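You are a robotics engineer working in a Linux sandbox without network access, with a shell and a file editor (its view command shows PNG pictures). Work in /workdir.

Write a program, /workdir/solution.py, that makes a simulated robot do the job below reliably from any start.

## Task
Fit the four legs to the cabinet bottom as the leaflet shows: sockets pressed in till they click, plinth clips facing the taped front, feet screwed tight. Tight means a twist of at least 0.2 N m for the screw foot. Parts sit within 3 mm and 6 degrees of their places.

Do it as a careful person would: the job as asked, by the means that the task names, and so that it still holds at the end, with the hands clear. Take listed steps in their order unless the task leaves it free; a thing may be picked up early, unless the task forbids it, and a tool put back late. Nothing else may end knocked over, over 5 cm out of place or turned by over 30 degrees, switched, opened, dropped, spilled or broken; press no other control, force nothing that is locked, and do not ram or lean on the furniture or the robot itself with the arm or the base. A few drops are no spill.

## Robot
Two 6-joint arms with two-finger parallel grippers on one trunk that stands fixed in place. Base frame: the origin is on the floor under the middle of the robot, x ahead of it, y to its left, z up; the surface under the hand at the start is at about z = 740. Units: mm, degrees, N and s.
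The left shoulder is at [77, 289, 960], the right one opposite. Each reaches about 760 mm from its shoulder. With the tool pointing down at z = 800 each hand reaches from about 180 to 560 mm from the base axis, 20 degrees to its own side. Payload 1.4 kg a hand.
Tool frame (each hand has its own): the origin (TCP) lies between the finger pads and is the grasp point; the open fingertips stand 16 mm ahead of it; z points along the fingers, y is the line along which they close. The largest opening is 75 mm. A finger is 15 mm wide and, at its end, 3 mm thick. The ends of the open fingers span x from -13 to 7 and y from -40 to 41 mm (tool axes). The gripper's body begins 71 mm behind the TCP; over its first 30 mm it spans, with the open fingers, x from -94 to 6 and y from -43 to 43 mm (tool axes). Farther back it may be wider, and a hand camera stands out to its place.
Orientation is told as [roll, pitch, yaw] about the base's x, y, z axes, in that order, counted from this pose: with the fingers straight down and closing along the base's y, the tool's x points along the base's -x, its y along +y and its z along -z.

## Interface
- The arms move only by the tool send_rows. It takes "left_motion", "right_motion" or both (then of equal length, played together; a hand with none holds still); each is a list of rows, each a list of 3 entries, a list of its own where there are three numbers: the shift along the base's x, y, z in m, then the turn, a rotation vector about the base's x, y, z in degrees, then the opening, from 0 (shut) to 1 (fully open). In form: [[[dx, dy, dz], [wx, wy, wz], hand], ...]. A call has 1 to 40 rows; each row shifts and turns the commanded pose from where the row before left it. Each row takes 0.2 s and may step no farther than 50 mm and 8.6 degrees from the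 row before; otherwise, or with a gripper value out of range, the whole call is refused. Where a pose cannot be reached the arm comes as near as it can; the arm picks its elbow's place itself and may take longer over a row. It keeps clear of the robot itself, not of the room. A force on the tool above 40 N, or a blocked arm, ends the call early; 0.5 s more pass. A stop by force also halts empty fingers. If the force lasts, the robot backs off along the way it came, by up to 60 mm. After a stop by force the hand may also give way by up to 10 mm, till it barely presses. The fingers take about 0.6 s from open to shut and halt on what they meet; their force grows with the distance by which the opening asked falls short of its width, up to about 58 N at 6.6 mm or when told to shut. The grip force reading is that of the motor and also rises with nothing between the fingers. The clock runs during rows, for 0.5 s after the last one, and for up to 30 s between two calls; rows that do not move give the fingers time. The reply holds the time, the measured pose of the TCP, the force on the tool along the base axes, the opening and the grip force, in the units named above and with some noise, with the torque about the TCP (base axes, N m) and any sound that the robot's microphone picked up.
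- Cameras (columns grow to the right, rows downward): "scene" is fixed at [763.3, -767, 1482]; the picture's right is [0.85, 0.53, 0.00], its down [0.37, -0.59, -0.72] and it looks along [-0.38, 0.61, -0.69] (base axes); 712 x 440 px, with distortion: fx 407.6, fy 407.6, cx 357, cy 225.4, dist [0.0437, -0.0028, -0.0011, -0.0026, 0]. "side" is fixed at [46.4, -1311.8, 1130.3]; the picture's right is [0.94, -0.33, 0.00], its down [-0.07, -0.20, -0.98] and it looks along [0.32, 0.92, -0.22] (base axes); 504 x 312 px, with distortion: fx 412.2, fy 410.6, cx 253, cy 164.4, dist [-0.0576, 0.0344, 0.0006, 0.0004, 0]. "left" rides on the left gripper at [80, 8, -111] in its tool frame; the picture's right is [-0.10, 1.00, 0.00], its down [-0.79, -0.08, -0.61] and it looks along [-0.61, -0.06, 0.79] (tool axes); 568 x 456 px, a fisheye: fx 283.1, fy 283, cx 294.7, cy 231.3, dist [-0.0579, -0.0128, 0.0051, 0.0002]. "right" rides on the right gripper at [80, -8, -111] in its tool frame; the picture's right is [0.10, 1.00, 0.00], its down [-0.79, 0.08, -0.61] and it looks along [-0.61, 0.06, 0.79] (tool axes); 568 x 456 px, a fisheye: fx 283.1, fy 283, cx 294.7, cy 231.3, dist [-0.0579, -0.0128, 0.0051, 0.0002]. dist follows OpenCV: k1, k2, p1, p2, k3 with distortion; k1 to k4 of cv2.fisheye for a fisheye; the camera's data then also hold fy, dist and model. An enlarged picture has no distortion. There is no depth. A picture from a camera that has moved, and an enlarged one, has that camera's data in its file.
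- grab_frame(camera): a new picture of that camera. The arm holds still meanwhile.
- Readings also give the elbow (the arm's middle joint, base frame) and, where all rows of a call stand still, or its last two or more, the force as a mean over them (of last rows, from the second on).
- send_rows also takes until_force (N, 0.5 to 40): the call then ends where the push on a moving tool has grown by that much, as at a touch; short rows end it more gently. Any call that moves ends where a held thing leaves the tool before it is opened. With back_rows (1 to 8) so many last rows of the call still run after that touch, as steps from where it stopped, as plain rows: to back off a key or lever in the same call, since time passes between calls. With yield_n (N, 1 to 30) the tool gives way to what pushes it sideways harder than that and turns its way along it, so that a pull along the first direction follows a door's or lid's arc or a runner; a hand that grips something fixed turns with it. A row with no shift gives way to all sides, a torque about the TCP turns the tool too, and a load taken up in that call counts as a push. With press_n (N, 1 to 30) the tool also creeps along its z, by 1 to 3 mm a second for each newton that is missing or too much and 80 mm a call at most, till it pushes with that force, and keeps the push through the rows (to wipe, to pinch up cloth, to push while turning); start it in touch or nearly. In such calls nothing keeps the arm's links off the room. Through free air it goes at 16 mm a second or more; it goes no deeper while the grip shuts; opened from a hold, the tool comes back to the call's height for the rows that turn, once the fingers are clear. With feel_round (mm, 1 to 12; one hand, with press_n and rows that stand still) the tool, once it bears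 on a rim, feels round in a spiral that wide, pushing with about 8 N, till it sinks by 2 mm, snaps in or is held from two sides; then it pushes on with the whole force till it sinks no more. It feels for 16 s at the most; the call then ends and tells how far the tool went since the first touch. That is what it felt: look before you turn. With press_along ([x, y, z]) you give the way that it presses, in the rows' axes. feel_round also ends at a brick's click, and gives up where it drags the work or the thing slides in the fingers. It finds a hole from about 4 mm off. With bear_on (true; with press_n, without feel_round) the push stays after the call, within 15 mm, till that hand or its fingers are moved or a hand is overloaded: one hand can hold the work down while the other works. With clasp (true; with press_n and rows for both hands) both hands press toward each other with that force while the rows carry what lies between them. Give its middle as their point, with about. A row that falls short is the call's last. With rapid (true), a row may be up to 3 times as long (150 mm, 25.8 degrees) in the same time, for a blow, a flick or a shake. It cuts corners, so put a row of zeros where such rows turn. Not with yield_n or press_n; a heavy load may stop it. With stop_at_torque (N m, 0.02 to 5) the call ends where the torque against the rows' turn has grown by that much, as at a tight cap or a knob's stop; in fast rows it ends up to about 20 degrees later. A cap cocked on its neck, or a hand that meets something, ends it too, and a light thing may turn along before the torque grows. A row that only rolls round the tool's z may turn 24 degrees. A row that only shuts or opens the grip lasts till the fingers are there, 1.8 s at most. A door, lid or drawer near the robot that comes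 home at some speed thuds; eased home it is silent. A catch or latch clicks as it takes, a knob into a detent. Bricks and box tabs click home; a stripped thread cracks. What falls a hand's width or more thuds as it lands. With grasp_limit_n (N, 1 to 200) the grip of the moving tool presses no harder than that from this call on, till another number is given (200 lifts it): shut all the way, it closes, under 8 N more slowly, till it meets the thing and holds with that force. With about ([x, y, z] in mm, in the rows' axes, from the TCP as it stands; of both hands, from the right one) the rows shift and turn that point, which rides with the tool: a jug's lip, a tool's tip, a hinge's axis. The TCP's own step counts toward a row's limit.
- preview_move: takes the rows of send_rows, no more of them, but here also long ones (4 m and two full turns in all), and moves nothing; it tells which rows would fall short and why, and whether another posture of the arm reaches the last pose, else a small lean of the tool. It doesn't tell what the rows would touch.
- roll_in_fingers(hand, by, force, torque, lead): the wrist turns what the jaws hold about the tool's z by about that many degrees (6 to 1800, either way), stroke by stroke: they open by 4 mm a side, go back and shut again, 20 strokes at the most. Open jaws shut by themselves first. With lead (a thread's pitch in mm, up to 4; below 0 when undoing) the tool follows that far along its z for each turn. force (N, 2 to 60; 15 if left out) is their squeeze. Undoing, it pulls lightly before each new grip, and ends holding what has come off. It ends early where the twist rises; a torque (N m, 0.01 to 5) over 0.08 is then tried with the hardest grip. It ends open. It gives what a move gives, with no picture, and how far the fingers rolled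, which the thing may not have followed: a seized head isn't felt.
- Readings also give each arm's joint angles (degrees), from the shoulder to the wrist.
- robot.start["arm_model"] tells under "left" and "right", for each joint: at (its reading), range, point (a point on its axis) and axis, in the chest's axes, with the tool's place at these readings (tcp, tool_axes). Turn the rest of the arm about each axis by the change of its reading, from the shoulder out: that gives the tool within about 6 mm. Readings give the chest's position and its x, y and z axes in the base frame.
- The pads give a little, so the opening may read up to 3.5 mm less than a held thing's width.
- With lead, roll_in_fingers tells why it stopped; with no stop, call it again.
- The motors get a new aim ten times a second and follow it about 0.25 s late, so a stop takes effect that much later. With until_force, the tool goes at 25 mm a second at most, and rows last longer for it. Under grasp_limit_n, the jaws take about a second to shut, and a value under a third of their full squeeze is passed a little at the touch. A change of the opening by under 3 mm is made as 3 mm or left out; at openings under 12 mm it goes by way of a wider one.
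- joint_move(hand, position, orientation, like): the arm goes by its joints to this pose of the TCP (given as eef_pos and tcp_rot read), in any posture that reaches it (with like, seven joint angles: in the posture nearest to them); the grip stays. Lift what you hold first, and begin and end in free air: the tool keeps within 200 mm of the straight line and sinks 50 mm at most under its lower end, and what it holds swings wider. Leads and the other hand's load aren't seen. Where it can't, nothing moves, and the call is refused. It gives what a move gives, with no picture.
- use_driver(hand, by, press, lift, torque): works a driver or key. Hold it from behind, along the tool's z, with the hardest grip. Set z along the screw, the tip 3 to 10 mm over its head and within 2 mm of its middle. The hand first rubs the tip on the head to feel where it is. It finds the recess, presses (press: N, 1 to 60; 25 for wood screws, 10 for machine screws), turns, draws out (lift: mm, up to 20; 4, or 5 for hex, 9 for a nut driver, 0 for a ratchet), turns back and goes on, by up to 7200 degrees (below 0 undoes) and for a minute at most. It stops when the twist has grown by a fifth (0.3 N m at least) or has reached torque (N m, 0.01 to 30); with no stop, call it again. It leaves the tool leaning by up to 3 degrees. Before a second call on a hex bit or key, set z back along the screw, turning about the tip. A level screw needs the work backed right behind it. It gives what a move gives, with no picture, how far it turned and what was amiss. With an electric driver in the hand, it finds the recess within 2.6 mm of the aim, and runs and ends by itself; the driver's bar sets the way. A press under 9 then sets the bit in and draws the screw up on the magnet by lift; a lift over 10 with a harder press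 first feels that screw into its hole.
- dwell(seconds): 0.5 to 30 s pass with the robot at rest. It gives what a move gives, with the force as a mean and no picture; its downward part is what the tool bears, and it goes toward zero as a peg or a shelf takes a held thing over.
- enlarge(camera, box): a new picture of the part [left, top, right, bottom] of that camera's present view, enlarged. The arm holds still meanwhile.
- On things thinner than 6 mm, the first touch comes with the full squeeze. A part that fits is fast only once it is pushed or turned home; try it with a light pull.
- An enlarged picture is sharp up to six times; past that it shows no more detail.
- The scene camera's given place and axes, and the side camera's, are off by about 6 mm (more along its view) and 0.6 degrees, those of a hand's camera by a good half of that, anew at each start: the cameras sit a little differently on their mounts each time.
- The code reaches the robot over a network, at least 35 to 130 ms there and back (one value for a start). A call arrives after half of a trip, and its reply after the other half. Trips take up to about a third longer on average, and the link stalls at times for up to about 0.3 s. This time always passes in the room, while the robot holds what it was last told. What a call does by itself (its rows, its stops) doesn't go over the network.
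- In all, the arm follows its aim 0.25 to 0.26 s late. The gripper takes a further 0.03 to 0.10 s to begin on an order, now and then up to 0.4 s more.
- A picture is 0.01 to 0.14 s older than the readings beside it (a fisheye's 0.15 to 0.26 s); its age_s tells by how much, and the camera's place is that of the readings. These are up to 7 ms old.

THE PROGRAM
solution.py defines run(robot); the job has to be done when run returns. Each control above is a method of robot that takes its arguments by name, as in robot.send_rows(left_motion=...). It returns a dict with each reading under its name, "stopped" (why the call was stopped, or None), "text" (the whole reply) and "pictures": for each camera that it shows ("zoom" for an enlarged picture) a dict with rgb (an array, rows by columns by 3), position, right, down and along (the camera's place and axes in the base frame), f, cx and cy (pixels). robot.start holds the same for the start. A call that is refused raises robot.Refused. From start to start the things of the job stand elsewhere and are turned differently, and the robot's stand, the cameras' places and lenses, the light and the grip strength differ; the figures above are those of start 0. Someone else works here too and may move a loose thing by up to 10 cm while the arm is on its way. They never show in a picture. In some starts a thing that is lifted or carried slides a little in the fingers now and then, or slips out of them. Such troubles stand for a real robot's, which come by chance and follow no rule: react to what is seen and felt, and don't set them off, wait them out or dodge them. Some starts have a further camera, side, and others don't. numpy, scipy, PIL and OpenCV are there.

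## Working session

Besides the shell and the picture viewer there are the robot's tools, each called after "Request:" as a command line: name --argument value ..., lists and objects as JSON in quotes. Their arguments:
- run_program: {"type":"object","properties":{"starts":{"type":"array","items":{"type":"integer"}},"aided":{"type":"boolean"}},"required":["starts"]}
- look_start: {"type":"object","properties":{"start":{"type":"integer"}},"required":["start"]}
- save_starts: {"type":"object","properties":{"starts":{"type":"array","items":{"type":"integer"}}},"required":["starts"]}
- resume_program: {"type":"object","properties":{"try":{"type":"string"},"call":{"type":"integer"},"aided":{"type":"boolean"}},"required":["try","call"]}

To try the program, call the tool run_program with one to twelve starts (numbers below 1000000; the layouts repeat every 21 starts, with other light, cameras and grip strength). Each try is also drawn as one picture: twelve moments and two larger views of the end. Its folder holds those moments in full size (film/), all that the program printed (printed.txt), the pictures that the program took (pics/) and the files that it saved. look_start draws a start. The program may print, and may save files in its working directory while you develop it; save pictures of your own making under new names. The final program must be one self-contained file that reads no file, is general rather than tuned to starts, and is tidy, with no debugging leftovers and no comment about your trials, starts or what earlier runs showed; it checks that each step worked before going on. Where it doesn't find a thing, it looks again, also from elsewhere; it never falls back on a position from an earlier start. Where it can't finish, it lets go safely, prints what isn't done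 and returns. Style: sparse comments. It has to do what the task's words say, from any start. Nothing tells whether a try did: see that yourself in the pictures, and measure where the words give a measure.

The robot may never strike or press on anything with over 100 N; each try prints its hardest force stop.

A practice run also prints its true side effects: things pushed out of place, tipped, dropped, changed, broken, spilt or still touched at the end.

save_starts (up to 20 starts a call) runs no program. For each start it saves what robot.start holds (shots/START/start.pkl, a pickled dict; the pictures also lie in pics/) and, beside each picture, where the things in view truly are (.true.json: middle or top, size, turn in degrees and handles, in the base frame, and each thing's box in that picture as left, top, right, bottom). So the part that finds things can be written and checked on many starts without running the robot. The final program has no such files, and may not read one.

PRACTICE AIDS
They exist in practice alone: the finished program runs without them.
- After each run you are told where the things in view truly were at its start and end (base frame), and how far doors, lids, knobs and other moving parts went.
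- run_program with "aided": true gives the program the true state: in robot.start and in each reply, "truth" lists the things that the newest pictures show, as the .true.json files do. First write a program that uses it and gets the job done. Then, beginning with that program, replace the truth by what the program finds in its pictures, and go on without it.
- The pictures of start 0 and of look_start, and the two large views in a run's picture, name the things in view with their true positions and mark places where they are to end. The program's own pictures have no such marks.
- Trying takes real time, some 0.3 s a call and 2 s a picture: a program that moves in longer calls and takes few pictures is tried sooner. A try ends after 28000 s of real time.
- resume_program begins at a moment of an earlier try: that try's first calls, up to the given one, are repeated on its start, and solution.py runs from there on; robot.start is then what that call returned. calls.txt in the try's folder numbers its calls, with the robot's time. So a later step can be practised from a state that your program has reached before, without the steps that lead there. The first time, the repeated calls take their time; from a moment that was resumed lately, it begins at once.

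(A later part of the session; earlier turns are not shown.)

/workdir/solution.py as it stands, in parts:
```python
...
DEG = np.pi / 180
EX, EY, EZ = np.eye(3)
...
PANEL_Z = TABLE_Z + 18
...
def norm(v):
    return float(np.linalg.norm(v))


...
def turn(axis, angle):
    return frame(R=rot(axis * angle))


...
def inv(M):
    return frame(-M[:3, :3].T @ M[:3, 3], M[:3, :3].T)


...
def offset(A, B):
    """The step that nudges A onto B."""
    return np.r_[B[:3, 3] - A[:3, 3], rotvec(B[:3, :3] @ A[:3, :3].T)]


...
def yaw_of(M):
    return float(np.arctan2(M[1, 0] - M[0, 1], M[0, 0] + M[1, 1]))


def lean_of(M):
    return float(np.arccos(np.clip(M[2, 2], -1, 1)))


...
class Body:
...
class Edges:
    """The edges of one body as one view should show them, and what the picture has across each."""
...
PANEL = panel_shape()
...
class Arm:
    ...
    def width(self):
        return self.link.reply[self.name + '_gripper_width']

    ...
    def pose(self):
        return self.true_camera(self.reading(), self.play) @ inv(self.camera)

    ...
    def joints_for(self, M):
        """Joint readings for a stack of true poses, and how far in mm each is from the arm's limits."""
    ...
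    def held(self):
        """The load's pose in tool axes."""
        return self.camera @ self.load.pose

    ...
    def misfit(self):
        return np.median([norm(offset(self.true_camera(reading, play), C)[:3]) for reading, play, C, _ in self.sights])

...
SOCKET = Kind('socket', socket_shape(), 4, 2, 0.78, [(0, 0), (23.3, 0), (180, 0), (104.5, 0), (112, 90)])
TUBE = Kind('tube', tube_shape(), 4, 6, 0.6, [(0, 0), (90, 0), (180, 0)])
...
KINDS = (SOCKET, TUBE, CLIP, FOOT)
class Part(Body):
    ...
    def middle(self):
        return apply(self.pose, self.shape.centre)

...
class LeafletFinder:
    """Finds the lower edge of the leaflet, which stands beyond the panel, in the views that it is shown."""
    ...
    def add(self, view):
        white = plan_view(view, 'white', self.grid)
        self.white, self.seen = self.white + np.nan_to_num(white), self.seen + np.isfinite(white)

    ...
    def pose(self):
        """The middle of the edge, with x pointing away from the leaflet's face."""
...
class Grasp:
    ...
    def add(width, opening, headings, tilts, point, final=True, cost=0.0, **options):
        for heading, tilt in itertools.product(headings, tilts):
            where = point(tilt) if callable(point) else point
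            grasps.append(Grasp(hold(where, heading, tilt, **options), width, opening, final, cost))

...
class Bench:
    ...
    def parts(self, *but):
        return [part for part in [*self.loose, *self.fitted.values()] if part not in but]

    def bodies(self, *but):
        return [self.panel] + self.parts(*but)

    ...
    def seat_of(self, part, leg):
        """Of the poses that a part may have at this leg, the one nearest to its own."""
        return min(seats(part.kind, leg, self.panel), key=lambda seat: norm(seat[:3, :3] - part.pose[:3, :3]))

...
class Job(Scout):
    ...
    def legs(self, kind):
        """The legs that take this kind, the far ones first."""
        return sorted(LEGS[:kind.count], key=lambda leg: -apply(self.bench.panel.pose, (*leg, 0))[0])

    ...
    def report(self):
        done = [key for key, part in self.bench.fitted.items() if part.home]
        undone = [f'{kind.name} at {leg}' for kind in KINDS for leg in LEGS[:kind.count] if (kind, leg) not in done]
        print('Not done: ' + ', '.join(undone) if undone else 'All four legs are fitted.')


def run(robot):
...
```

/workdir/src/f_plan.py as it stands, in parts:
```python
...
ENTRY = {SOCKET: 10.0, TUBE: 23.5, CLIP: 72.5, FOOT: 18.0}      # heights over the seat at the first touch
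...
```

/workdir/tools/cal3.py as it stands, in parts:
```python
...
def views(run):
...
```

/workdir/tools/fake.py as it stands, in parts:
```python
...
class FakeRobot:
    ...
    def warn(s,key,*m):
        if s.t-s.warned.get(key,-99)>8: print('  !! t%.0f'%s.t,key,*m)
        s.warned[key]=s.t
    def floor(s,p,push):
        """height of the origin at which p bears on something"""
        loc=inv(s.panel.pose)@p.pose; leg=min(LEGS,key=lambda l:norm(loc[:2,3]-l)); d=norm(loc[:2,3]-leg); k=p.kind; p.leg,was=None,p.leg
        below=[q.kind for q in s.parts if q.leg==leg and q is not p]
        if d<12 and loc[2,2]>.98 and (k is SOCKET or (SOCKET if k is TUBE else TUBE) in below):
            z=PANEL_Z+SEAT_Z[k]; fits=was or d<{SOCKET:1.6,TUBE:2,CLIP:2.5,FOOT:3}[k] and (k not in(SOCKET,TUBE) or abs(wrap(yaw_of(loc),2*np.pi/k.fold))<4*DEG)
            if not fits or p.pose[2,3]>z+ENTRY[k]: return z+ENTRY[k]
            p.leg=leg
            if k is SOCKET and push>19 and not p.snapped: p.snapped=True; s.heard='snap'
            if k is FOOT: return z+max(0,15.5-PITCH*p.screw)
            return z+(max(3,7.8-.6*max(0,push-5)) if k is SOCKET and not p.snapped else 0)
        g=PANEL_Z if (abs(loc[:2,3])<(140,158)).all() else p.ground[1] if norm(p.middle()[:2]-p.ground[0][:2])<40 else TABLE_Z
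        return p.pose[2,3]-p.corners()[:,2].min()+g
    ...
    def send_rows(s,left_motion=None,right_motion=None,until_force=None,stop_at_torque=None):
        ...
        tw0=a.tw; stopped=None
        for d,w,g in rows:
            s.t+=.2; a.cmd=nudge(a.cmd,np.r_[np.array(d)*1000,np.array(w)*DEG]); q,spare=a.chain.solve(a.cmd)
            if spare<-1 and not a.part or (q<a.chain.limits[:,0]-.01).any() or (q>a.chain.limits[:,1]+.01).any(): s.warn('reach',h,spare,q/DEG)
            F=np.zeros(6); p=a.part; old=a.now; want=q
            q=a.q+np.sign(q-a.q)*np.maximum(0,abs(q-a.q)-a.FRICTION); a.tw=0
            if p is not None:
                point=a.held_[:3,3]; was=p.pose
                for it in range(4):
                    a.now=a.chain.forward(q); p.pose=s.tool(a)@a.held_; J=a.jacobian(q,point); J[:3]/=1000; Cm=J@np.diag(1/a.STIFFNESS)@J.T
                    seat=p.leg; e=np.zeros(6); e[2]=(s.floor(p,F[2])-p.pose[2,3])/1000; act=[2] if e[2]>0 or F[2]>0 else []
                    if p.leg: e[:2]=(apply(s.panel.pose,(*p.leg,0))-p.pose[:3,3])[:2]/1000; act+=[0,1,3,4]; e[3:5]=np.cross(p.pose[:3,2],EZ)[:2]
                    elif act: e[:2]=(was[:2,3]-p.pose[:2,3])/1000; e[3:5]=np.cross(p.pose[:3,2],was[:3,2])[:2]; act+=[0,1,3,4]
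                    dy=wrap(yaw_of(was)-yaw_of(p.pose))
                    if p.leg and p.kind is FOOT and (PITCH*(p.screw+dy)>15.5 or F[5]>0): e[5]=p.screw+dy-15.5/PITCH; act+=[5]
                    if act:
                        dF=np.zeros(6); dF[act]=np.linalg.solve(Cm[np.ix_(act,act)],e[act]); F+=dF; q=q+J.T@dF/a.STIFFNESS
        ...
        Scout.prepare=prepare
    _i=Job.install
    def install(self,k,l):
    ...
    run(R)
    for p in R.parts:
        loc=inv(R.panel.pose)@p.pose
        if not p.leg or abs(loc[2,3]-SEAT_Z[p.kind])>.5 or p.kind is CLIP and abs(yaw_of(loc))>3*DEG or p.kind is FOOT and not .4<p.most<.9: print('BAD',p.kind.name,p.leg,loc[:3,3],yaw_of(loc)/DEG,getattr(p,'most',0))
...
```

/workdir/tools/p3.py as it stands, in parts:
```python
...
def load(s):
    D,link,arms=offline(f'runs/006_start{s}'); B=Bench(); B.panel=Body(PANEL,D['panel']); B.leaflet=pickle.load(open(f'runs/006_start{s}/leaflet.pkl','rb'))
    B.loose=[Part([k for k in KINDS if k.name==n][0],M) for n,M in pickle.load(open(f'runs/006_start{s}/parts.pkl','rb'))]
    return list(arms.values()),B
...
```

```bash
cd /workdir && cat > src/trace.py <<'E'

import pickle, time, os, traceback, builtins
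np.set_printoptions(precision=1, suppress=True, linewidth=200)
T = dict(calls=0, t=0.0, share=0.0, view=None, job=None, truth={}, log=[], t0=time.time(), n=0, stop=None)
OUT = globals().get('OUT', '.')
_f = open(OUT + '/dev.txt', 'w')
def say(*a): builtins.print('%4d %4.0f' % (T['calls'], T['t']), *a, file=_f, flush=True)
def print(*a): builtins.print(*a); say('>>>', *a)
def show(d): return np.round(np.r_[d[:3], d[3:] / DEG], 1)
def where(M): return '(%.1f %.1f %.1f y%.1f l%.1f)' % (*M[:3, 3], yaw_of(M) / DEG, lean_of(M) / DEG)
def hand(arm, M): return '%s(%.0f %.0f %.0f h%.0f t%.0f r%.0f room%.0f)' % (arm.name[0], *M[:3, 3], np.arctan2(-M[0, 1], M[1, 1]) / DEG, np.arctan2(-M[2, 0], -M[2, 2]) / DEG, np.arcsin(M[2, 1]) / DEG, arm.joints_for(M)[1])
def forces(arm): r = arm.link.reply; return 'F%s T%.2f w%.1f' % (np.array(r[arm.name + '_ft_force']), r[arm.name + '_ft_torque'][2], arm.width())
def snap(tag, bodies, others=(), view=None):
    view = view or T['view']; scale = 1.4 if view.model == 'fisheye' else 1
    im = cv2.resize((255 * (view.raw[:, :, ::-1] / 255.) ** 0.7).astype(np.uint8), None, fx=scale, fy=scale, interpolation=cv2.INTER_CUBIC)
    for b in bodies:
        e = Edges(view, b, [o for o in list(bodies) + list(others) if o not in view.riders], 1)
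        for u, o in zip(e.uv, e.outer) if e.count else ():
            x, y = np.rint((u + .5) * scale - .5).astype(int); im[max(y, 0):y + 2, max(x, 0):x + 2] = (0, 255, 0) if o else (255, 0, 255)
    cv2.putText(im, '%d %s' % (T['calls'], tag), (5, 20), 0, .7, (0, 0, 255), 2)
    cv2.imwrite(OUT + '/s%04d_%s.jpg' % (T['calls'], tag), im, [cv2.IMWRITE_JPEG_QUALITY, 85])
def truly(p):
    near = [t for t in T['truth'] if p.kind.name in t['name']]
    if not near: return ''
    t = min(near, key=lambda t: norm(np.array(t['centre']) - p.middle()))
    return 'TRUE d%s y%s t%s' % (np.array(t['centre']) - p.middle(), t['yaw'], t['tilt'])
def hook(owner, name, before=None, after=None):
    raw = owner.__dict__[name]; static = isinstance(raw, staticmethod); f = raw.__func__ if static else raw
    def g(*a, **k):
        s = before(*a, **k) if before else None; r = None
        try:
            r = f(*a, **k); return r
        finally:
            try:
                if after: after(s, r, *a, **k)
            except Exception: say('TRACE', name, traceback.format_exc(limit=-1))
    setattr(owner, name, staticmethod(g) if static else g)
def _called(s, r, self, name, **k):
    T['calls'] += 1; r = r or {}; T['t'] = r.get('t', T['t'])
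    if r.get('truth'): T['truth'] = r['truth'] if isinstance(r['truth'], list) else r['truth'].get('things', [])
    if r.get('stopped') or r.get('heard'): say('   !', r.get('stopped') and r['stopped'][:90], r.get('heard') or '')
    T['log'].append((T['calls'], name, k, {a: b for a, b in r.items() if a not in ('pictures', 'text')}))
hook(Link, 'call', None, _called)
def _looked(s, r, self, *a):
    T['view'] = r
    if T['job'].bench.loose or T['job'].bench.fitted:
        with open(OUT + '/views.pkl', 'ab') as f: pickle.dump(dict(call=T['calls'], arm=self.name, pose=r.pose, gain=self.gain, camera=self.camera, width=self.width(), load=self.load and (self.load.kind.name, self.load.pose), bench=benchdata(T['job'].bench), png=cv2.imencode('.png', r.raw)[1], cam=(r.focal, r.centre, r.model, r.dist)), f)
hook(Arm, 'look', None, _looked)
_rate, _fit = rate, fit
def rate(views, body, others=()):
    r = _rate(views, body, others); T['share'], T['rated'] = r[0], body; return r
def share(b, others=()): return '%.2f' % _rate([T['view']], b, others)[0]
def benchdata(B): return dict(panel=B.panel.pose, leaflet=B.leaflet, loose=[(p.kind.name, p.pose) for p in B.loose], fitted=[(k.name, l, p.pose, p.home) for (k, l), p in B.fitted.items()])
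def keep(job):
    pickle.dump(dict(bench=benchdata(job.bench), start={k: v for k, v in T['start'].items()}, parked=[a.name for a in job.parked], arm=job.arm.name,
        arms={a.name: {k: getattr(a, k) for k in ('errors', 'gain', 'camera', 'sights', 'q', 'aim', 'command', 'lag', 'heading', 'play', 'opening')} for a in job.arms}), open(OUT + '/state%04d.pkl' % T['calls'], 'wb'))
    pickle.dump(T['log'], open(OUT + '/log.pkl', 'wb'))
class Enough(BaseException): pass
def _install(self, kind, leg):
    say('==', kind.name, leg, 'real %.0f' % (time.time() - T['t0'])); keep(self); T['n'] += 1
    if T['stop'] and T['stop'](kind, leg): raise Enough
hook(Job, 'install', _install)
hook(Scout, 'calibrate', None, lambda s, r, self, arm, sc: say('calibrated', arm.name, len(arm.sights), arm.sights and '%.2f' % arm.misfit(), self.bench.panel and where(self.bench.panel.pose)))
hook(Scout, 'survey', None, lambda s, r, self, *a: say('survey', a, ' '.join('%s(%.0f %.0f l%.0f)' % (p.kind.name[0], *p.middle()[:2], lean_of(p.pose) / DEG) for p in self.bench.loose)))
hook(Scout, 'follow_panel', lambda self, arm: self.bench.panel.pose, lambda s, r, self, arm: (say('panel', show(offset(s, self.bench.panel.pose)), '%.2f' % T['share']), snap('panel', self.bench.bodies())))
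hook(Job, 'choose', lambda *a: time.process_time(), lambda s, r, self, *a: r and say(' choose', where(r[0].pose), hand(r[1], r[0].pose @ r[2].pose), 'w%.0f' % r[2].width, 'cpu %.1f' % (time.process_time() - s)))
hook(Scout, 'sight_loose', lambda self, arm, p, d: p.pose, lambda s, r, self, arm, p, d: (say(' loose', show(offset(s, p.pose)), share(p, self.bench.bodies(p)), truly(p)), snap('loose', [p], self.bench.bodies(p))))
hook(Job, 'reach_for', None, lambda s, r, self, p, g: say(' reach', r, show(offset(p.pose @ g.pose, self.arm.pose()))))
hook(Job, 'squeeze', None, lambda s, r, self: say(' squeeze', r, forces(self.arm)))
hook(Scout, 'sight_load', lambda arm, v: arm.held(), lambda s, r, arm, v: (say(' load', r, show(offset(s, arm.held())), share(arm.load), truly(Part(arm.load.kind, arm.pose() @ arm.held()))), snap('load', [arm.load])))
hook(Scout, 'sight_seat', None, lambda s, r, self, arm, leg, seat: T['rated'] is not arm.load and (say(' seat', r is not None and show(offset(seat, r)), '%.2f' % T['share'], show(offset(self.bench.panel.pose if arm.load.kind is SOCKET else self.bench.fitted[SOCKET if arm.load.kind is TUBE else TUBE, leg].pose, T['rated'].pose))), snap('load', [arm.load, T['rated']], [b for b in self.bench.parts() if norm(b.pose[:3, 3] - T['rated'].pose[:3, 3]) > 8])))
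hook(Planner, 'destination', lambda *a: time.process_time(), lambda s, r, self, arm, g, leg: say(' dest', r and (r[1], where(r[0]), hand(arm, r[0] @ g.pose)), 'cpu %.1f' % (time.process_time() - s)))
hook(Planner, 'stroke', None, lambda s, r, self, seat, a: r and say(' stroke', hand(r[0], seat @ turn(EZ, r[2]) @ r[1].pose), 'span %.0f' % ((r[2] - r[3]) / DEG)))
def _rel(job, seat): return show(offset(seat, job.arm.pose() @ job.arm.held()))
hook(Job, 'sink', lambda self, seat, *a: (T['calls'], _rel(self, seat)), lambda s, r, self, seat, *a: say(' sink', r, s[1], '->', self.arm.load and _rel(self, seat), 'calls', T['calls'] - s[0], forces(self.arm)))
hook(Job, 'press_in', None, lambda s, r, self, seat: say(' press', r, _rel(self, seat), forces(self.arm)))
def _release(self):
    a = self.arm; say(' release', a.load and where(inv(self.bench.panel.pose) @ a.pose() @ a.held()), forces(a))
hook(Job, 'release', _release)
hook(Job, 'sight_fitted', None, lambda s, r, self, p, leg: (say(' fitted', show(offset(self.bench.seat_of(p, leg), T['rated'].pose)), '%.2f' % T['share'], truly(Part(p.kind, T['rated'].pose))), snap('fitted', [T['rated']], self.bench.bodies(p))))
def _tighten(self, *a): T['turning'] = True
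hook(Job, 'tighten', _tighten, lambda s, r, self, p, leg: (T.pop('turning'), say(' tight', p.home, '%.1f' % (p.pose[2, 3] - PANEL_Z - 82))))
hook(Arm, 'send', lambda self, *a, **k: (self.pose(), len(self.rows)), lambda s, r, self, *a, **k: T.get('turning') and self.opening == 0 and s[1] != 2 and say('   turn', s[1], show(offset(s[0], self.pose()))[[2, 5]], forces(self)))
def restore(robot, path):
    D = pickle.load(open(path, 'rb')); K = {k.name: k for k in KINDS}; B = D['bench']
    class F: start = D['start']
    job = Job(F); job.link.robot, job.link.reply = robot, robot.start; T['start'] = D['start']; T['calls'] = int(path[-8:-4])
    for a in job.arms:
        for k, v in D['arms'][a.name].items(): setattr(a, k, v)
        if a.name in D['parked']: job.parked.add(a)
        if a.name == D['arm']: job.arm = a
    job.bench.panel, job.bench.leaflet, job.bench.loose = Body(PANEL, B['panel']), B['leaflet'], [Part(K[k], M) for k, M in B['loose']]
    for k, l, M, home in B['fitted']: p = job.bench.fitted[K[k], l] = Part(K[k], M); p.home = home
    job.leaflet_finder = LeafletFinder(job.bench.panel); job.prepare = lambda: None
    done = {key for key, p in job.bench.fitted.items() if p.home}; legs = job.legs; job.legs = lambda kind: [l for l in legs(kind) if (kind, l) not in done]
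    return job
def traced(robot, state=None, stop=None):
    T['start'] = robot.start; T['stop'] = stop
    job = T['job'] = restore(robot, state) if state else Job(robot)
    for stage in (job.work, job.clear_away):
        try: stage()
        except (Trouble, np.linalg.LinAlgError) as trouble: print(f'Giving up: {trouble}.')
        except Enough: pass
        except Exception: print(traceback.format_exc(limit=-4))
    job.report(); keep(job); say('END real %.0f' % (time.time() - T['t0']))
E
python3 - <<'E'
p='/workdir/tools/fake.py'; s=open(p).read()
a=s.index("    _i=Job.install"); b=s.index("    for p in R.parts:\n        loc=")
s=s[:a]+'''    OUT='/tmp/fake%d'%n; os.system(f'rm -rf {OUT}; mkdir {OUT}'); exec(open('/workdir/src/trace.py').read())
    lim=[int(e[1:]) for e in sys.argv[2:] if e[0]=='n']
    traced(R,stop=lambda k,l: lim and T['n']>lim[0])
'''+s[b:]
open(p,'w').write(s)
E
cat > mk.sh <<'E'
#!/bin/bash
# mk.sh: clean build; mk.sh 'traced(robot, ...)': traced build
cd /workdir; cat src/[a-z]_*.py > solution.py
if [ -n "$1" ]; then cat src/trace.py >> solution.py; printf 'def run(robot):\n    %s\n' "$1" >> solution.py; fi; python3 -m py_compile solution.py
E
(timeout 150 python3 tools/fake.py 0 quick n5 > /tmp/f0.txt 2>&1 &  timeout 100 python3 tools/fake.py 7 quick n1 > /tmp/f7.txt 2>&1; wait); head -70 /tmp/fake0/dev.txt | cut -c1-200; head -30 /tmp/fake7/dev.txt | cut -c1-200
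```

```text
   0    0 == socket (-92, -104) real 0
   0    0  choose (478.2 276.3 761.7 y46.9 l0.5) l(475 275 784 h17 t25 r0 room121) w38 cpu 0.1
   3    5  loose [ 0.1  0.4 -0.   0.  -0.   0. ] 0.96 
   3    5  choose (478.3 276.7 761.7 y47.0 l0.5) l(476 276 784 h17 t25 r0 room121) w38 cpu 0.0
   5    8  reach True [-0.   0.4 -0.1  0.   0.  -0. ]
   6   10  squeeze True F[0 0 0] T0.00 w36.8
   7   11  dest (True, '(560.6 110.2 758.0 y-8.0 l0.0)', 'l(558 112 781 h-38 t25 r0 room46)') cpu 0.0
   9   15  load False [ 0.1 -0.  -0.1  0.1  0.   0. ] 0.91 
   9   15  seat [-0.5  0.7  0.8  0.   0.   0.1] 0.97 [-0.3  0.4  0.5  0.2 -0.   0.1]
  11   18  sink True [ 0.1 -0.  13.9  0.  -0.  -0.1] -> [-0.1 -1.8  7.1 -0.   0.   0.5] calls 1 F[0 0 0] T0.00 w36.8
  12   19    ! None snap
  12   19  press True [ 0.1 -1.5 -0.7 -0.   0.   1.1] F[0 0 0] T0.00 w36.8
  12   19  release (-91.7 -103.1 0.0 y-178.7 l0.0) F[0 0 0] T0.00 w36.8
  14   23  fitted [-0.3 -0.8 -0.  -0.1 -0.  -0.1] 0.93 
  14   23 == socket (-92, 104) real 4
  14   23  choose (572.9 396.1 761.5 y95.3 l0.3) l(572 394 783 h65 t45 r-0 room65) w38 cpu 0.1
  16   29  loose [-0.   0.2 -0.  -0.   0.  -0. ] 0.96 
  16   29  choose (572.9 396.3 761.5 y95.3 l0.2) l(572 394 783 h65 t45 r-0 room65) w38 cpu 0.0
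  18   32  reach True [ 0.1  0.   0.  -0.1  0.   0. ]
  19   33  squeeze True F[0 0 0] T0.00 w36.8
  20   35  dest (True, '(531.6 -95.8 758.0 y-8.0 l0.0)', 'l(530 -95 780 h-38 t45 r0 room32)') cpu 0.0
  22   40  load False [ 0.1 -0.1 -0.1  0.1 -0.1  0. ] 0.87 
  22   40  seat [-0.1 -0.   0.   0.   0.  -0. ] 0.96 [-0. -0.  0. -0. -0. -0.]
  32   52  sink True [-0.2  0.4 13.5  0.1 -0.  -0. ] -> [-0.7 -0.9  3.4 -0.1 -0.1 -0.1] calls 2 F[0 0 0] T0.00 w36.8
  33   54    ! None snap
  33   54  press True [ 0.1 -0.   9.9 -0.1  0.  -0.9] F[0 0 0] T0.00 w36.8
  33   54  release (-92.0 104.1 10.0 y179.0 l0.1) F[0 0 0] T0.00 w36.8
  33   54 >>>   !! t55 drop socket 7 mm
  35   58  fitted [ 0.   0.1  0.   0.  -0.  -0. ] 0.94 
  35   58 == socket (92, -104) real 9
  35   58  choose (475.3 386.7 761.6 y95.6 l0.4) l(474 384 784 h66 t5 r-0 room82) w38 cpu 0.1
  37   63  loose [-0.  -0.   0.2  0.1 -0.   0. ] 0.96 
  37   63  choose (475.3 386.7 761.8 y95.6 l0.4) l(474 384 784 h66 t5 r-0 room82) w38 cpu 0.0
  39   66  reach True [ 0.1 -0.  -0.   0.  -0.   0. ]
  40   68  squeeze True F[0 0 0] T0.00 w36.8
  41   69  dest (True, '(378.4 135.8 758.0 y-8.0 l0.0)', 'l(376 138 780 h-38 t5 r0 room94)') cpu 0.0
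  43   74  load False [-0.  -0.   0.2  0.   0.2  0. ] 0.95 
  43   74  seat [ 0.   0.   0.1  0.   0.  -0. ] 0.95 [-0.1 -0.   0.1 -0.  -0.  -0. ]
  46   79  sink True [-0.1 -0.3 14.  -0.1  0.1 -0.1] -> [-0.3 -0.4  5.7  0.1  0.1  0.1] calls 2 F[0 0 0] T0.00 w36.8
  48   81    ! None snap
  48   81  press True [-0.2 -0.4 -0.1  0.1  0.1  0.2] F[0 0 0] T0.00 w36.8
  48   81  release (92.2 -103.6 -0.0 y-179.8 l0.1) F[0 0 0] T0.00 w36.8
  50   85  fitted [ 0.   0.   0.1 -0.1 -0.1 -0. ] 0.93 
  50   85 == socket (92, 104) real 13
  50   85  choose (581.6 301.6 761.9 y95.5 l0.2) l(579 301 785 h6 t20 r0 room55) w38 cpu 0.0
  52   89  loose [-0.2  0.1  0.2 -0.   0.   0. ] 0.96 
  52   89  choose (581.4 301.7 762.2 y95.5 l0.2) l(579 301 785 h6 t20 r0 room55) w38 cpu 0.0
  54   92  reach True [ 0.1  0.  -0.1 -0.   0.   0.1]
  55   94  squeeze True F[0 0 0] T0.00 w36.8
  56   95  dest (True, '(349.4 -70.2 758.0 y-8.0 l0.0)', 'l(350 -67 781 h-98 t20 r0 room58)') cpu 0.0
  58  100  load False [ 0.2  0.  -0.  -0.1  0.1  0.1] 0.92 
  58  100  seat [ 0.  -0.1  0.1  0.   0.  -0.1] 0.95 [ 0.1 -0.2  0.  -0.   0.1 -0.1]
  61  105  sink True [ 0.   0.1 14.   0.1 -0.1  0.1] -> [-1.  -0.4  5.8  0.1 -0.  -0.1] calls 2 F[0 0 0] T0.00 w36.8
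  62  106    ! None snap
  62  106  press True [-0.9 -0.3  0.   0.1 -0.  -0.2] F[0 0 0] T0.00 w36.8
  62  106  release (92.9 104.5 0.2 y179.7 l0.1) F[0 0 0] T0.00 w36.8
  64  109  fitted [-0.2  0.1  0.3  0.1  0.  -0. ] 0.94 
  64  109 == tube (-92, -104) real 17
  64  109  choose (268.4 -188.2 739.8 y34.1 l0.8) l(268 -185 800 h-86 t36 r0 room61) w32 cpu 0.9
  66  113  loose [-0.   0.3  0.4 -0.3  0.7 59.8] 0.89 
  66  113  choose (268.4 -187.9 740.2 y93.9 l0.8) l(268 -185 800 h-86 t36 r0 room61) w32 cpu 0.1
  68  116  reach True [-0. -0.  0.  0.  0.  0.]
  69  118  squeeze True F[0 0 0] T0.00 w30.7
  70  119  dest (True, '(560.6 110.2 762.0 y172.0 l0.0)', 'l(558 111 822 h-8 t35 r0 room78)') cpu 0.0
  72  123  load False [ 0.  -0.   0.2 -0.1  0.6 -0. ] 0.86 
  72  123  seat [-0.2  0.1  0.2  0.   0.  -0. ] 0.95 [-0.2  0.1  0.2  0.   0.  -0. ]
  74  127  sink True [-0.1 -0.2 27.5 -0.1  0.1  0.1] -> [-0.8 -1.6  2.7  0.2  0.7 -1.5] calls 1 F[0 0 0] T0.00 w30.7
  76  129  release (-91.8 -104.0 27.6 y-4.5 l0.7) F[0 0 0] T0.00 w30.7
  76  129 >>>   !! t130 drop tube 21 mm
  78  132  fitted [ 0.2  0.4  0.7 -0.  -0.4  7.2] 0.89 
   0    0 == socket (92, 104) real 0
   0    0  choose (515.7 375.8 761.7 y135.1 l0.7) l(515 378 784 h-75 t-6 r0 room65) w38 cpu 2.2
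   3    6  loose [-0.1  0.1  0.1 -0.   0.1 -0.1] 0.96 
   3    6  choose (515.6 375.9 761.9 y135.1 l0.7) l(515 378 784 h-75 t-6 r0 room65) w38 cpu 1.9
   4    9  reach True [ 0.1  0.   0.1 -0.  -0.  -0. ]
   5   10  squeeze True F[0 0 0] T0.00 w36.8
   6   11  dest (False, '(441.0 -11.9 768.3 y107.0 l23.3)', 'l(439 -1 788 h-101 t15 r11 room104)') cpu 1.9
   8   15  load False [-0.1  0.   0.  -0.1  0.  -0. ] 0.93 
  10   18  release (4.0 -104.8 10.3 y-165.2 l23.3) F[0 0 0] T0.00 w36.8
  11   21  choose (441.0 -11.9 768.3 y107.0 l23.3) r(438 -6 788 h79 t30 r-11 room129) w38 cpu 1.6
  14   32  loose [ 0.  -0.   0.1 -0.  -0.  -0.1] 0.97 
  14   32  choose (441.1 -11.9 768.4 y106.9 l23.3) r(438 -6 788 h79 t30 r-11 room129) w38 cpu 0.0
  15   34  reach True [-0.2  0.  -0.   0.1  0.1  0. ]
  16   35  squeeze True F[0 0 0] T0.00 w36.8
  17   37  dest (True, '(652.1 -93.3 758.0 y92.0 l0.0)', 'r(651 -95 779 h62 t50 r-0 room13)') cpu 0.0
  19   40  load False [ 0.1 -0.  -0.2  0.1  0.1 -0. ] 0.88 
  19   40  seat [ 0.  -0.1  0.1  0.   0.   0.1] 0.92 [-0.1 -0.2  0.1  0.   0.   0.1]
  23   52  sink False [-0.1  0.  14.   0.  -0.   0. ] -> [ 0.5 -1.9 10.1 -0.1  0.  -0.4] calls 3 F[0 0 0] T0.00 w36.8
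  24   54 >>> socket at (92, 104): it does not go in.
  24   54  dest (True, '(652.1 -93.3 758.0 y92.0 l0.0)', 'r(651 -95 779 h62 t50 r0 room13)') cpu 0.0
  26   55  load False [ 0.  -0.  -0.  -0.   0.1 -0.1] 0.87 
  26   55  seat [ 0.3 -0.4 -0.1  0.   0.  -0.1] 0.94 [ 0.4 -0.2 -0.1  0.  -0.  -0.1]
  30   67  sink False [-0.1 -0.3 13.5 -0.1  0.1 -0. ] -> [-0.3 -0.2 10.1 -0.1  0.  -0.2] calls 3 F[0 0 0] T0.00 w36.8
  31   69 >>> socket at (92, 104): it does not go in.
  31   69  dest (True, '(652.1 -93.3 758.0 y92.0 l0.0)', 'r(651 -95 779 h62 t50 r0 room13)') cpu 0.0
  33   70  load False [-0. -0.  0.  0. -0.  0.] 0.87 
  33   70  seat [-0. -0.  0.  0.  0.  0.] 0.93 [-0.1 -0.1  0.1 -0.   0.   0. ]
  37   82  sink False [-0.2 -0.1 13.3 -0.   0.  -0.1] -> [ 0.   0.5 10.1 -0.1  0.  -0. ] calls 3 F[0 0 0] T0.00 w36.8
  38   84 >>> socket at (92, 104): it does not go in.
  38   84  dest (True, '(652.1 -93.3 758.0 y92.0 l0.0)', 'r(651 -95 779 h62 t50 r0 room13)') cpu 0.0
```

```bash
cd /workdir && python3 - <<'E'
p='/workdir/tools/fake.py'; s=open(p).read()
s=s.replace("if not fits or p.pose[2,3]>z+ENTRY[k]: return z+ENTRY[k]","if not fits or p.pose[2,3]>z+ENTRY[k] and not (was and push):\n                if p.pose[2,3]<z+ENTRY[k]-.5: s.warn('misses',k.name,loc[:2,3]-leg,yaw_of(loc)/DEG)\n                return z+ENTRY[k]")
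s=s.replace("if d<12 and loc[2,2]>.98 and","if was and push: leg,d,below=was,0,[SOCKET,TUBE]; loc[2,2]=1\n        if d<12 and loc[2,2]>.98 and")
s=s.replace("for it in range(4):","for it in range(6):")
open(p,'w').write(s)
E
(timeout 150 python3 tools/fake.py 0 quick n6 > /tmp/f0.txt 2>&1 &  timeout 60 python3 tools/fake.py 7 quick n1 > /tmp/f7.txt 2>&1; wait); sed -n '50,100p' /tmp/fake0/dev.txt | cut -c1-200; sed -n '16,30p' /tmp/fake7/dev.txt | cut -c1-200
```

```text
  56   95  dest (True, '(349.4 -70.2 758.0 y-8.0 l0.0)', 'l(350 -67 781 h-98 t20 r0 room58)') cpu 0.0
  58  100  load False [ 0.2  0.  -0.  -0.1  0.1  0.1] 0.92 
  58  100  seat [ 0.  -0.1  0.1  0.   0.  -0.1] 0.95 [ 0.1 -0.2  0.  -0.   0.1 -0.1]
  61  105  sink True [ 0.   0.1 14.   0.1 -0.1  0.1] -> [-1.  -0.3  5.6  0.1 -0.  -0.2] calls 2 F[0 0 0] T0.00 w36.8
  62  106    ! None snap
  62  106  press True [-0.9 -0.3  0.   0.1 -0.  -0.3] F[0 0 0] T0.00 w36.8
  62  106  release (92.8 104.5 0.1 y179.6 l0.2) F[0 0 0] T0.00 w36.8
  64  109  fitted [-0.3  0.2  0.3  0.1  0.1  0. ] 0.94 
  64  109 == tube (-92, -104) real 18
  64  109  choose (268.4 -188.2 739.8 y34.1 l0.8) l(268 -185 800 h-86 t36 r0 room61) w32 cpu 1.0
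  66  113  loose [-0.   0.3  0.4 -0.3  0.7 59.8] 0.89 
  66  113  choose (268.4 -187.9 740.2 y93.9 l0.8) l(268 -185 800 h-86 t36 r0 room61) w32 cpu 0.1
  68  116  reach True [-0. -0.  0.  0.  0.  0.]
  69  118  squeeze True F[0 0 0] T0.00 w30.7
  70  119  dest (True, '(560.6 110.2 762.0 y172.0 l0.0)', 'l(558 111 822 h-8 t35 r0 room78)') cpu 0.0
  72  123  load False [ 0.  -0.   0.2 -0.1  0.6 -0. ] 0.86 
  72  123  seat [-0.2  0.1  0.2  0.   0.  -0. ] 0.95 [-0.2  0.1  0.2  0.   0.  -0. ]
  74  127  sink True [-0.1 -0.2 27.5 -0.1  0.1  0.1] -> [-0.8 -1.6  2.7  0.2  0.7 -1.5] calls 1 F[0 0 0] T0.00 w30.7
  75  128 >>>   !! t128 misses tube [2.7 1.3] -61.39088548608613
  76  129  release (-91.8 -104.0 27.6 y-4.4 l0.7) F[0 0 0] T0.00 w30.7
  76  129 >>>   !! t130 drop tube 21 mm
  78  132  fitted [ 0.1  0.5  0.8 -0.  -0.5 -8.2] 0.89 
  80  136  reach True [-0.1 -0.1 -0.  -0.1  0.  -0. ]
  81  137  squeeze True F[0 0 0] T0.00 w30.7
  82  138 >>>   !! t139 misses tube [1.3 0.9] -49.314165362229495
  83  140  release (-92.5 -105.8 28.3 y-0.1 l0.5) F[0 0 0] T0.00 w30.7
  85  143  fitted [ 1.3 -0.2  5.2 -0.2 -0.8  1.2] 0.46 
  88  148  reach True [-0.  -0.1  0.   0.   0.1 -0. ]
  89  149  squeeze True F[0 0 0] T0.00 w30.8
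  89  149 >>>   !! t150 misses tube [ 1.2 -1.6] -52.62720357253423
  91  152  release (-93.5 -104.1 9.2 y1.5 l0.8) F[0 0 0] T0.00 w30.8
  91  152 >>>   !! t152 load hits socket [545.1 115.5 809.7]
  95  158 panel [-0.2  0.5  0.   0.   0.   0. ] 0.95
  97  161  fitted [-11.2   5.2  -3.1   1.2   1.1   8.5] 0.82 
  97  161 >>> tube at (-92, -104): it is not on its leg.
 110  181 survey (0, 15) c(379 377 l1) c(389 282 l1) f(368 -426 l75) f(291 -288 l1) f(487 -305 l0) f(499 -484 l0) t(621 -324 l90) t(638 -255 l90) t(414 -325 l0)
 121  198 survey (1, 15) c(379 377 l1) c(389 282 l1) f(368 -426 l75) f(291 -288 l1) f(487 -305 l0) f(499 -484 l0) t(621 -324 l90) t(638 -255 l90) t(414 -325 l0)
 132  214 survey (-1, 15) c(379 377 l1) c(389 282 l1) f(368 -426 l75) f(291 -288 l1) f(487 -305 l0) f(499 -484 l0) t(621 -324 l90) t(638 -255 l90) t(414 -325 l0)
 146  237 survey (0, 50) c(379 377 l1) c(389 282 l1) f(368 -426 l75) f(291 -288 l1) f(487 -305 l0) f(499 -484 l0) t(621 -324 l90) t(638 -255 l90) t(414 -325 l0)
 157  254 survey (1, 50) c(379 377 l1) c(389 282 l1) f(368 -426 l75) f(291 -288 l1) f(487 -305 l0) f(499 -484 l0) t(621 -324 l90) t(638 -255 l90) t(414 -325 l0)
 168  270 survey (-1, 50) c(379 377 l1) c(389 282 l1) f(368 -426 l75) f(291 -288 l1) f(487 -305 l0) f(499 -484 l0) t(621 -324 l90) t(638 -255 l90) t(414 -325 l0)
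 182  295 survey (0, 80) c(379 377 l1) c(389 282 l1) f(368 -426 l75) f(291 -288 l1) f(487 -305 l0) f(499 -484 l0) t(621 -324 l90) t(638 -255 l90) t(414 -325 l0)
 193  312 survey (1, 80) c(379 377 l1) c(389 282 l1) f(368 -426 l75) f(291 -288 l1) f(487 -305 l0) f(499 -484 l0) t(621 -324 l90) t(638 -255 l90) t(414 -325 l0)
 204  330 survey (-1, 80) c(379 377 l1) c(389 282 l1) f(368 -426 l75) f(291 -288 l1) f(487 -305 l0) f(499 -484 l0) t(621 -324 l90) t(638 -255 l90) t(414 -325 l0)
 204  330  choose (414.3 -325.4 749.2 y76.7 l0.2) r(413 -324 809 h-58 t45 r-0 room79) w32 cpu 0.9
 206  333  loose [-0.3 -0.   0.2  0.2  0.1 59.9] 0.92 
 206  333  choose (414.0 -325.4 749.4 y136.6 l0.3) r(413 -324 809 h-58 t45 r-0 room78) w32 cpu 0.1
 207  336  reach True [ 0.  -0.   0.1 -0.  -0.1  0. ]
 208  337  squeeze True F[0 0 0] T0.00 w30.7
 209  339  dest (True, '(560.3 110.7 762.0 y-128.0 l0.0)', 'r(559 109 822 h37 t45 r-0 room36)') cpu 0.0
 209  339 >>>   !! t342 load hits tube [560.1 101.5 877. ]
  19   40  load False [ 0.2 -0.  -0.3 -0.   0.1  0.1] 0.88 
  19   40  seat [ 0.  -0.1  0.   0.   0.  -0. ] 0.93 [ 0.  -0.1 -0.  -0.  -0.  -0. ]
  22   44  sink True [-0.  -0.  14.   0.1 -0.   0. ] -> [ 0.2 -1.3  4.3 -0.1  0.1 -0.2] calls 2 F[0 0 0] T0.00 w36.8
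  23   46    ! None snap
  23   46  press True [ 0.1 -1.   0.1  0.   0.1 -0.2] F[0 0 0] T0.00 w36.8
  23   46  release (93.1 104.1 0.1 y179.8 l0.1) F[0 0 0] T0.00 w36.8
  25   49  fitted [ 0.3 -1.2  0.  -0.   0.  -0.1] 0.95 
  25   49 == socket (-92, 104) real 15
  26   54 >>> Not done: socket at (-92, -104), socket at (92, -104), socket at (-92, 104), tube at (-92, -104), tube at (92, -104), tube at (-92, 104), tube at (92, 104), clip at (-92, -104), clip at 
  26   54 END real 15
  26   54 >>> BAD socket None [-273.7    3.7    2.3] -177.39287582953767 0
  26   54 >>> BAD socket None [-372.6   97.5    2.9] -177.73973734488177 0
  26   54 >>> BAD clip None [-363.3  -90.2   -8.7] 2.5419392305000588 0
  26   54 >>> BAD socket None [-277.9  101.6    3. ] -177.2516257198701 0
  26   54 >>> BAD clip None [-269.3  -85.5  -11.7] 2.4986936829559427 0
```

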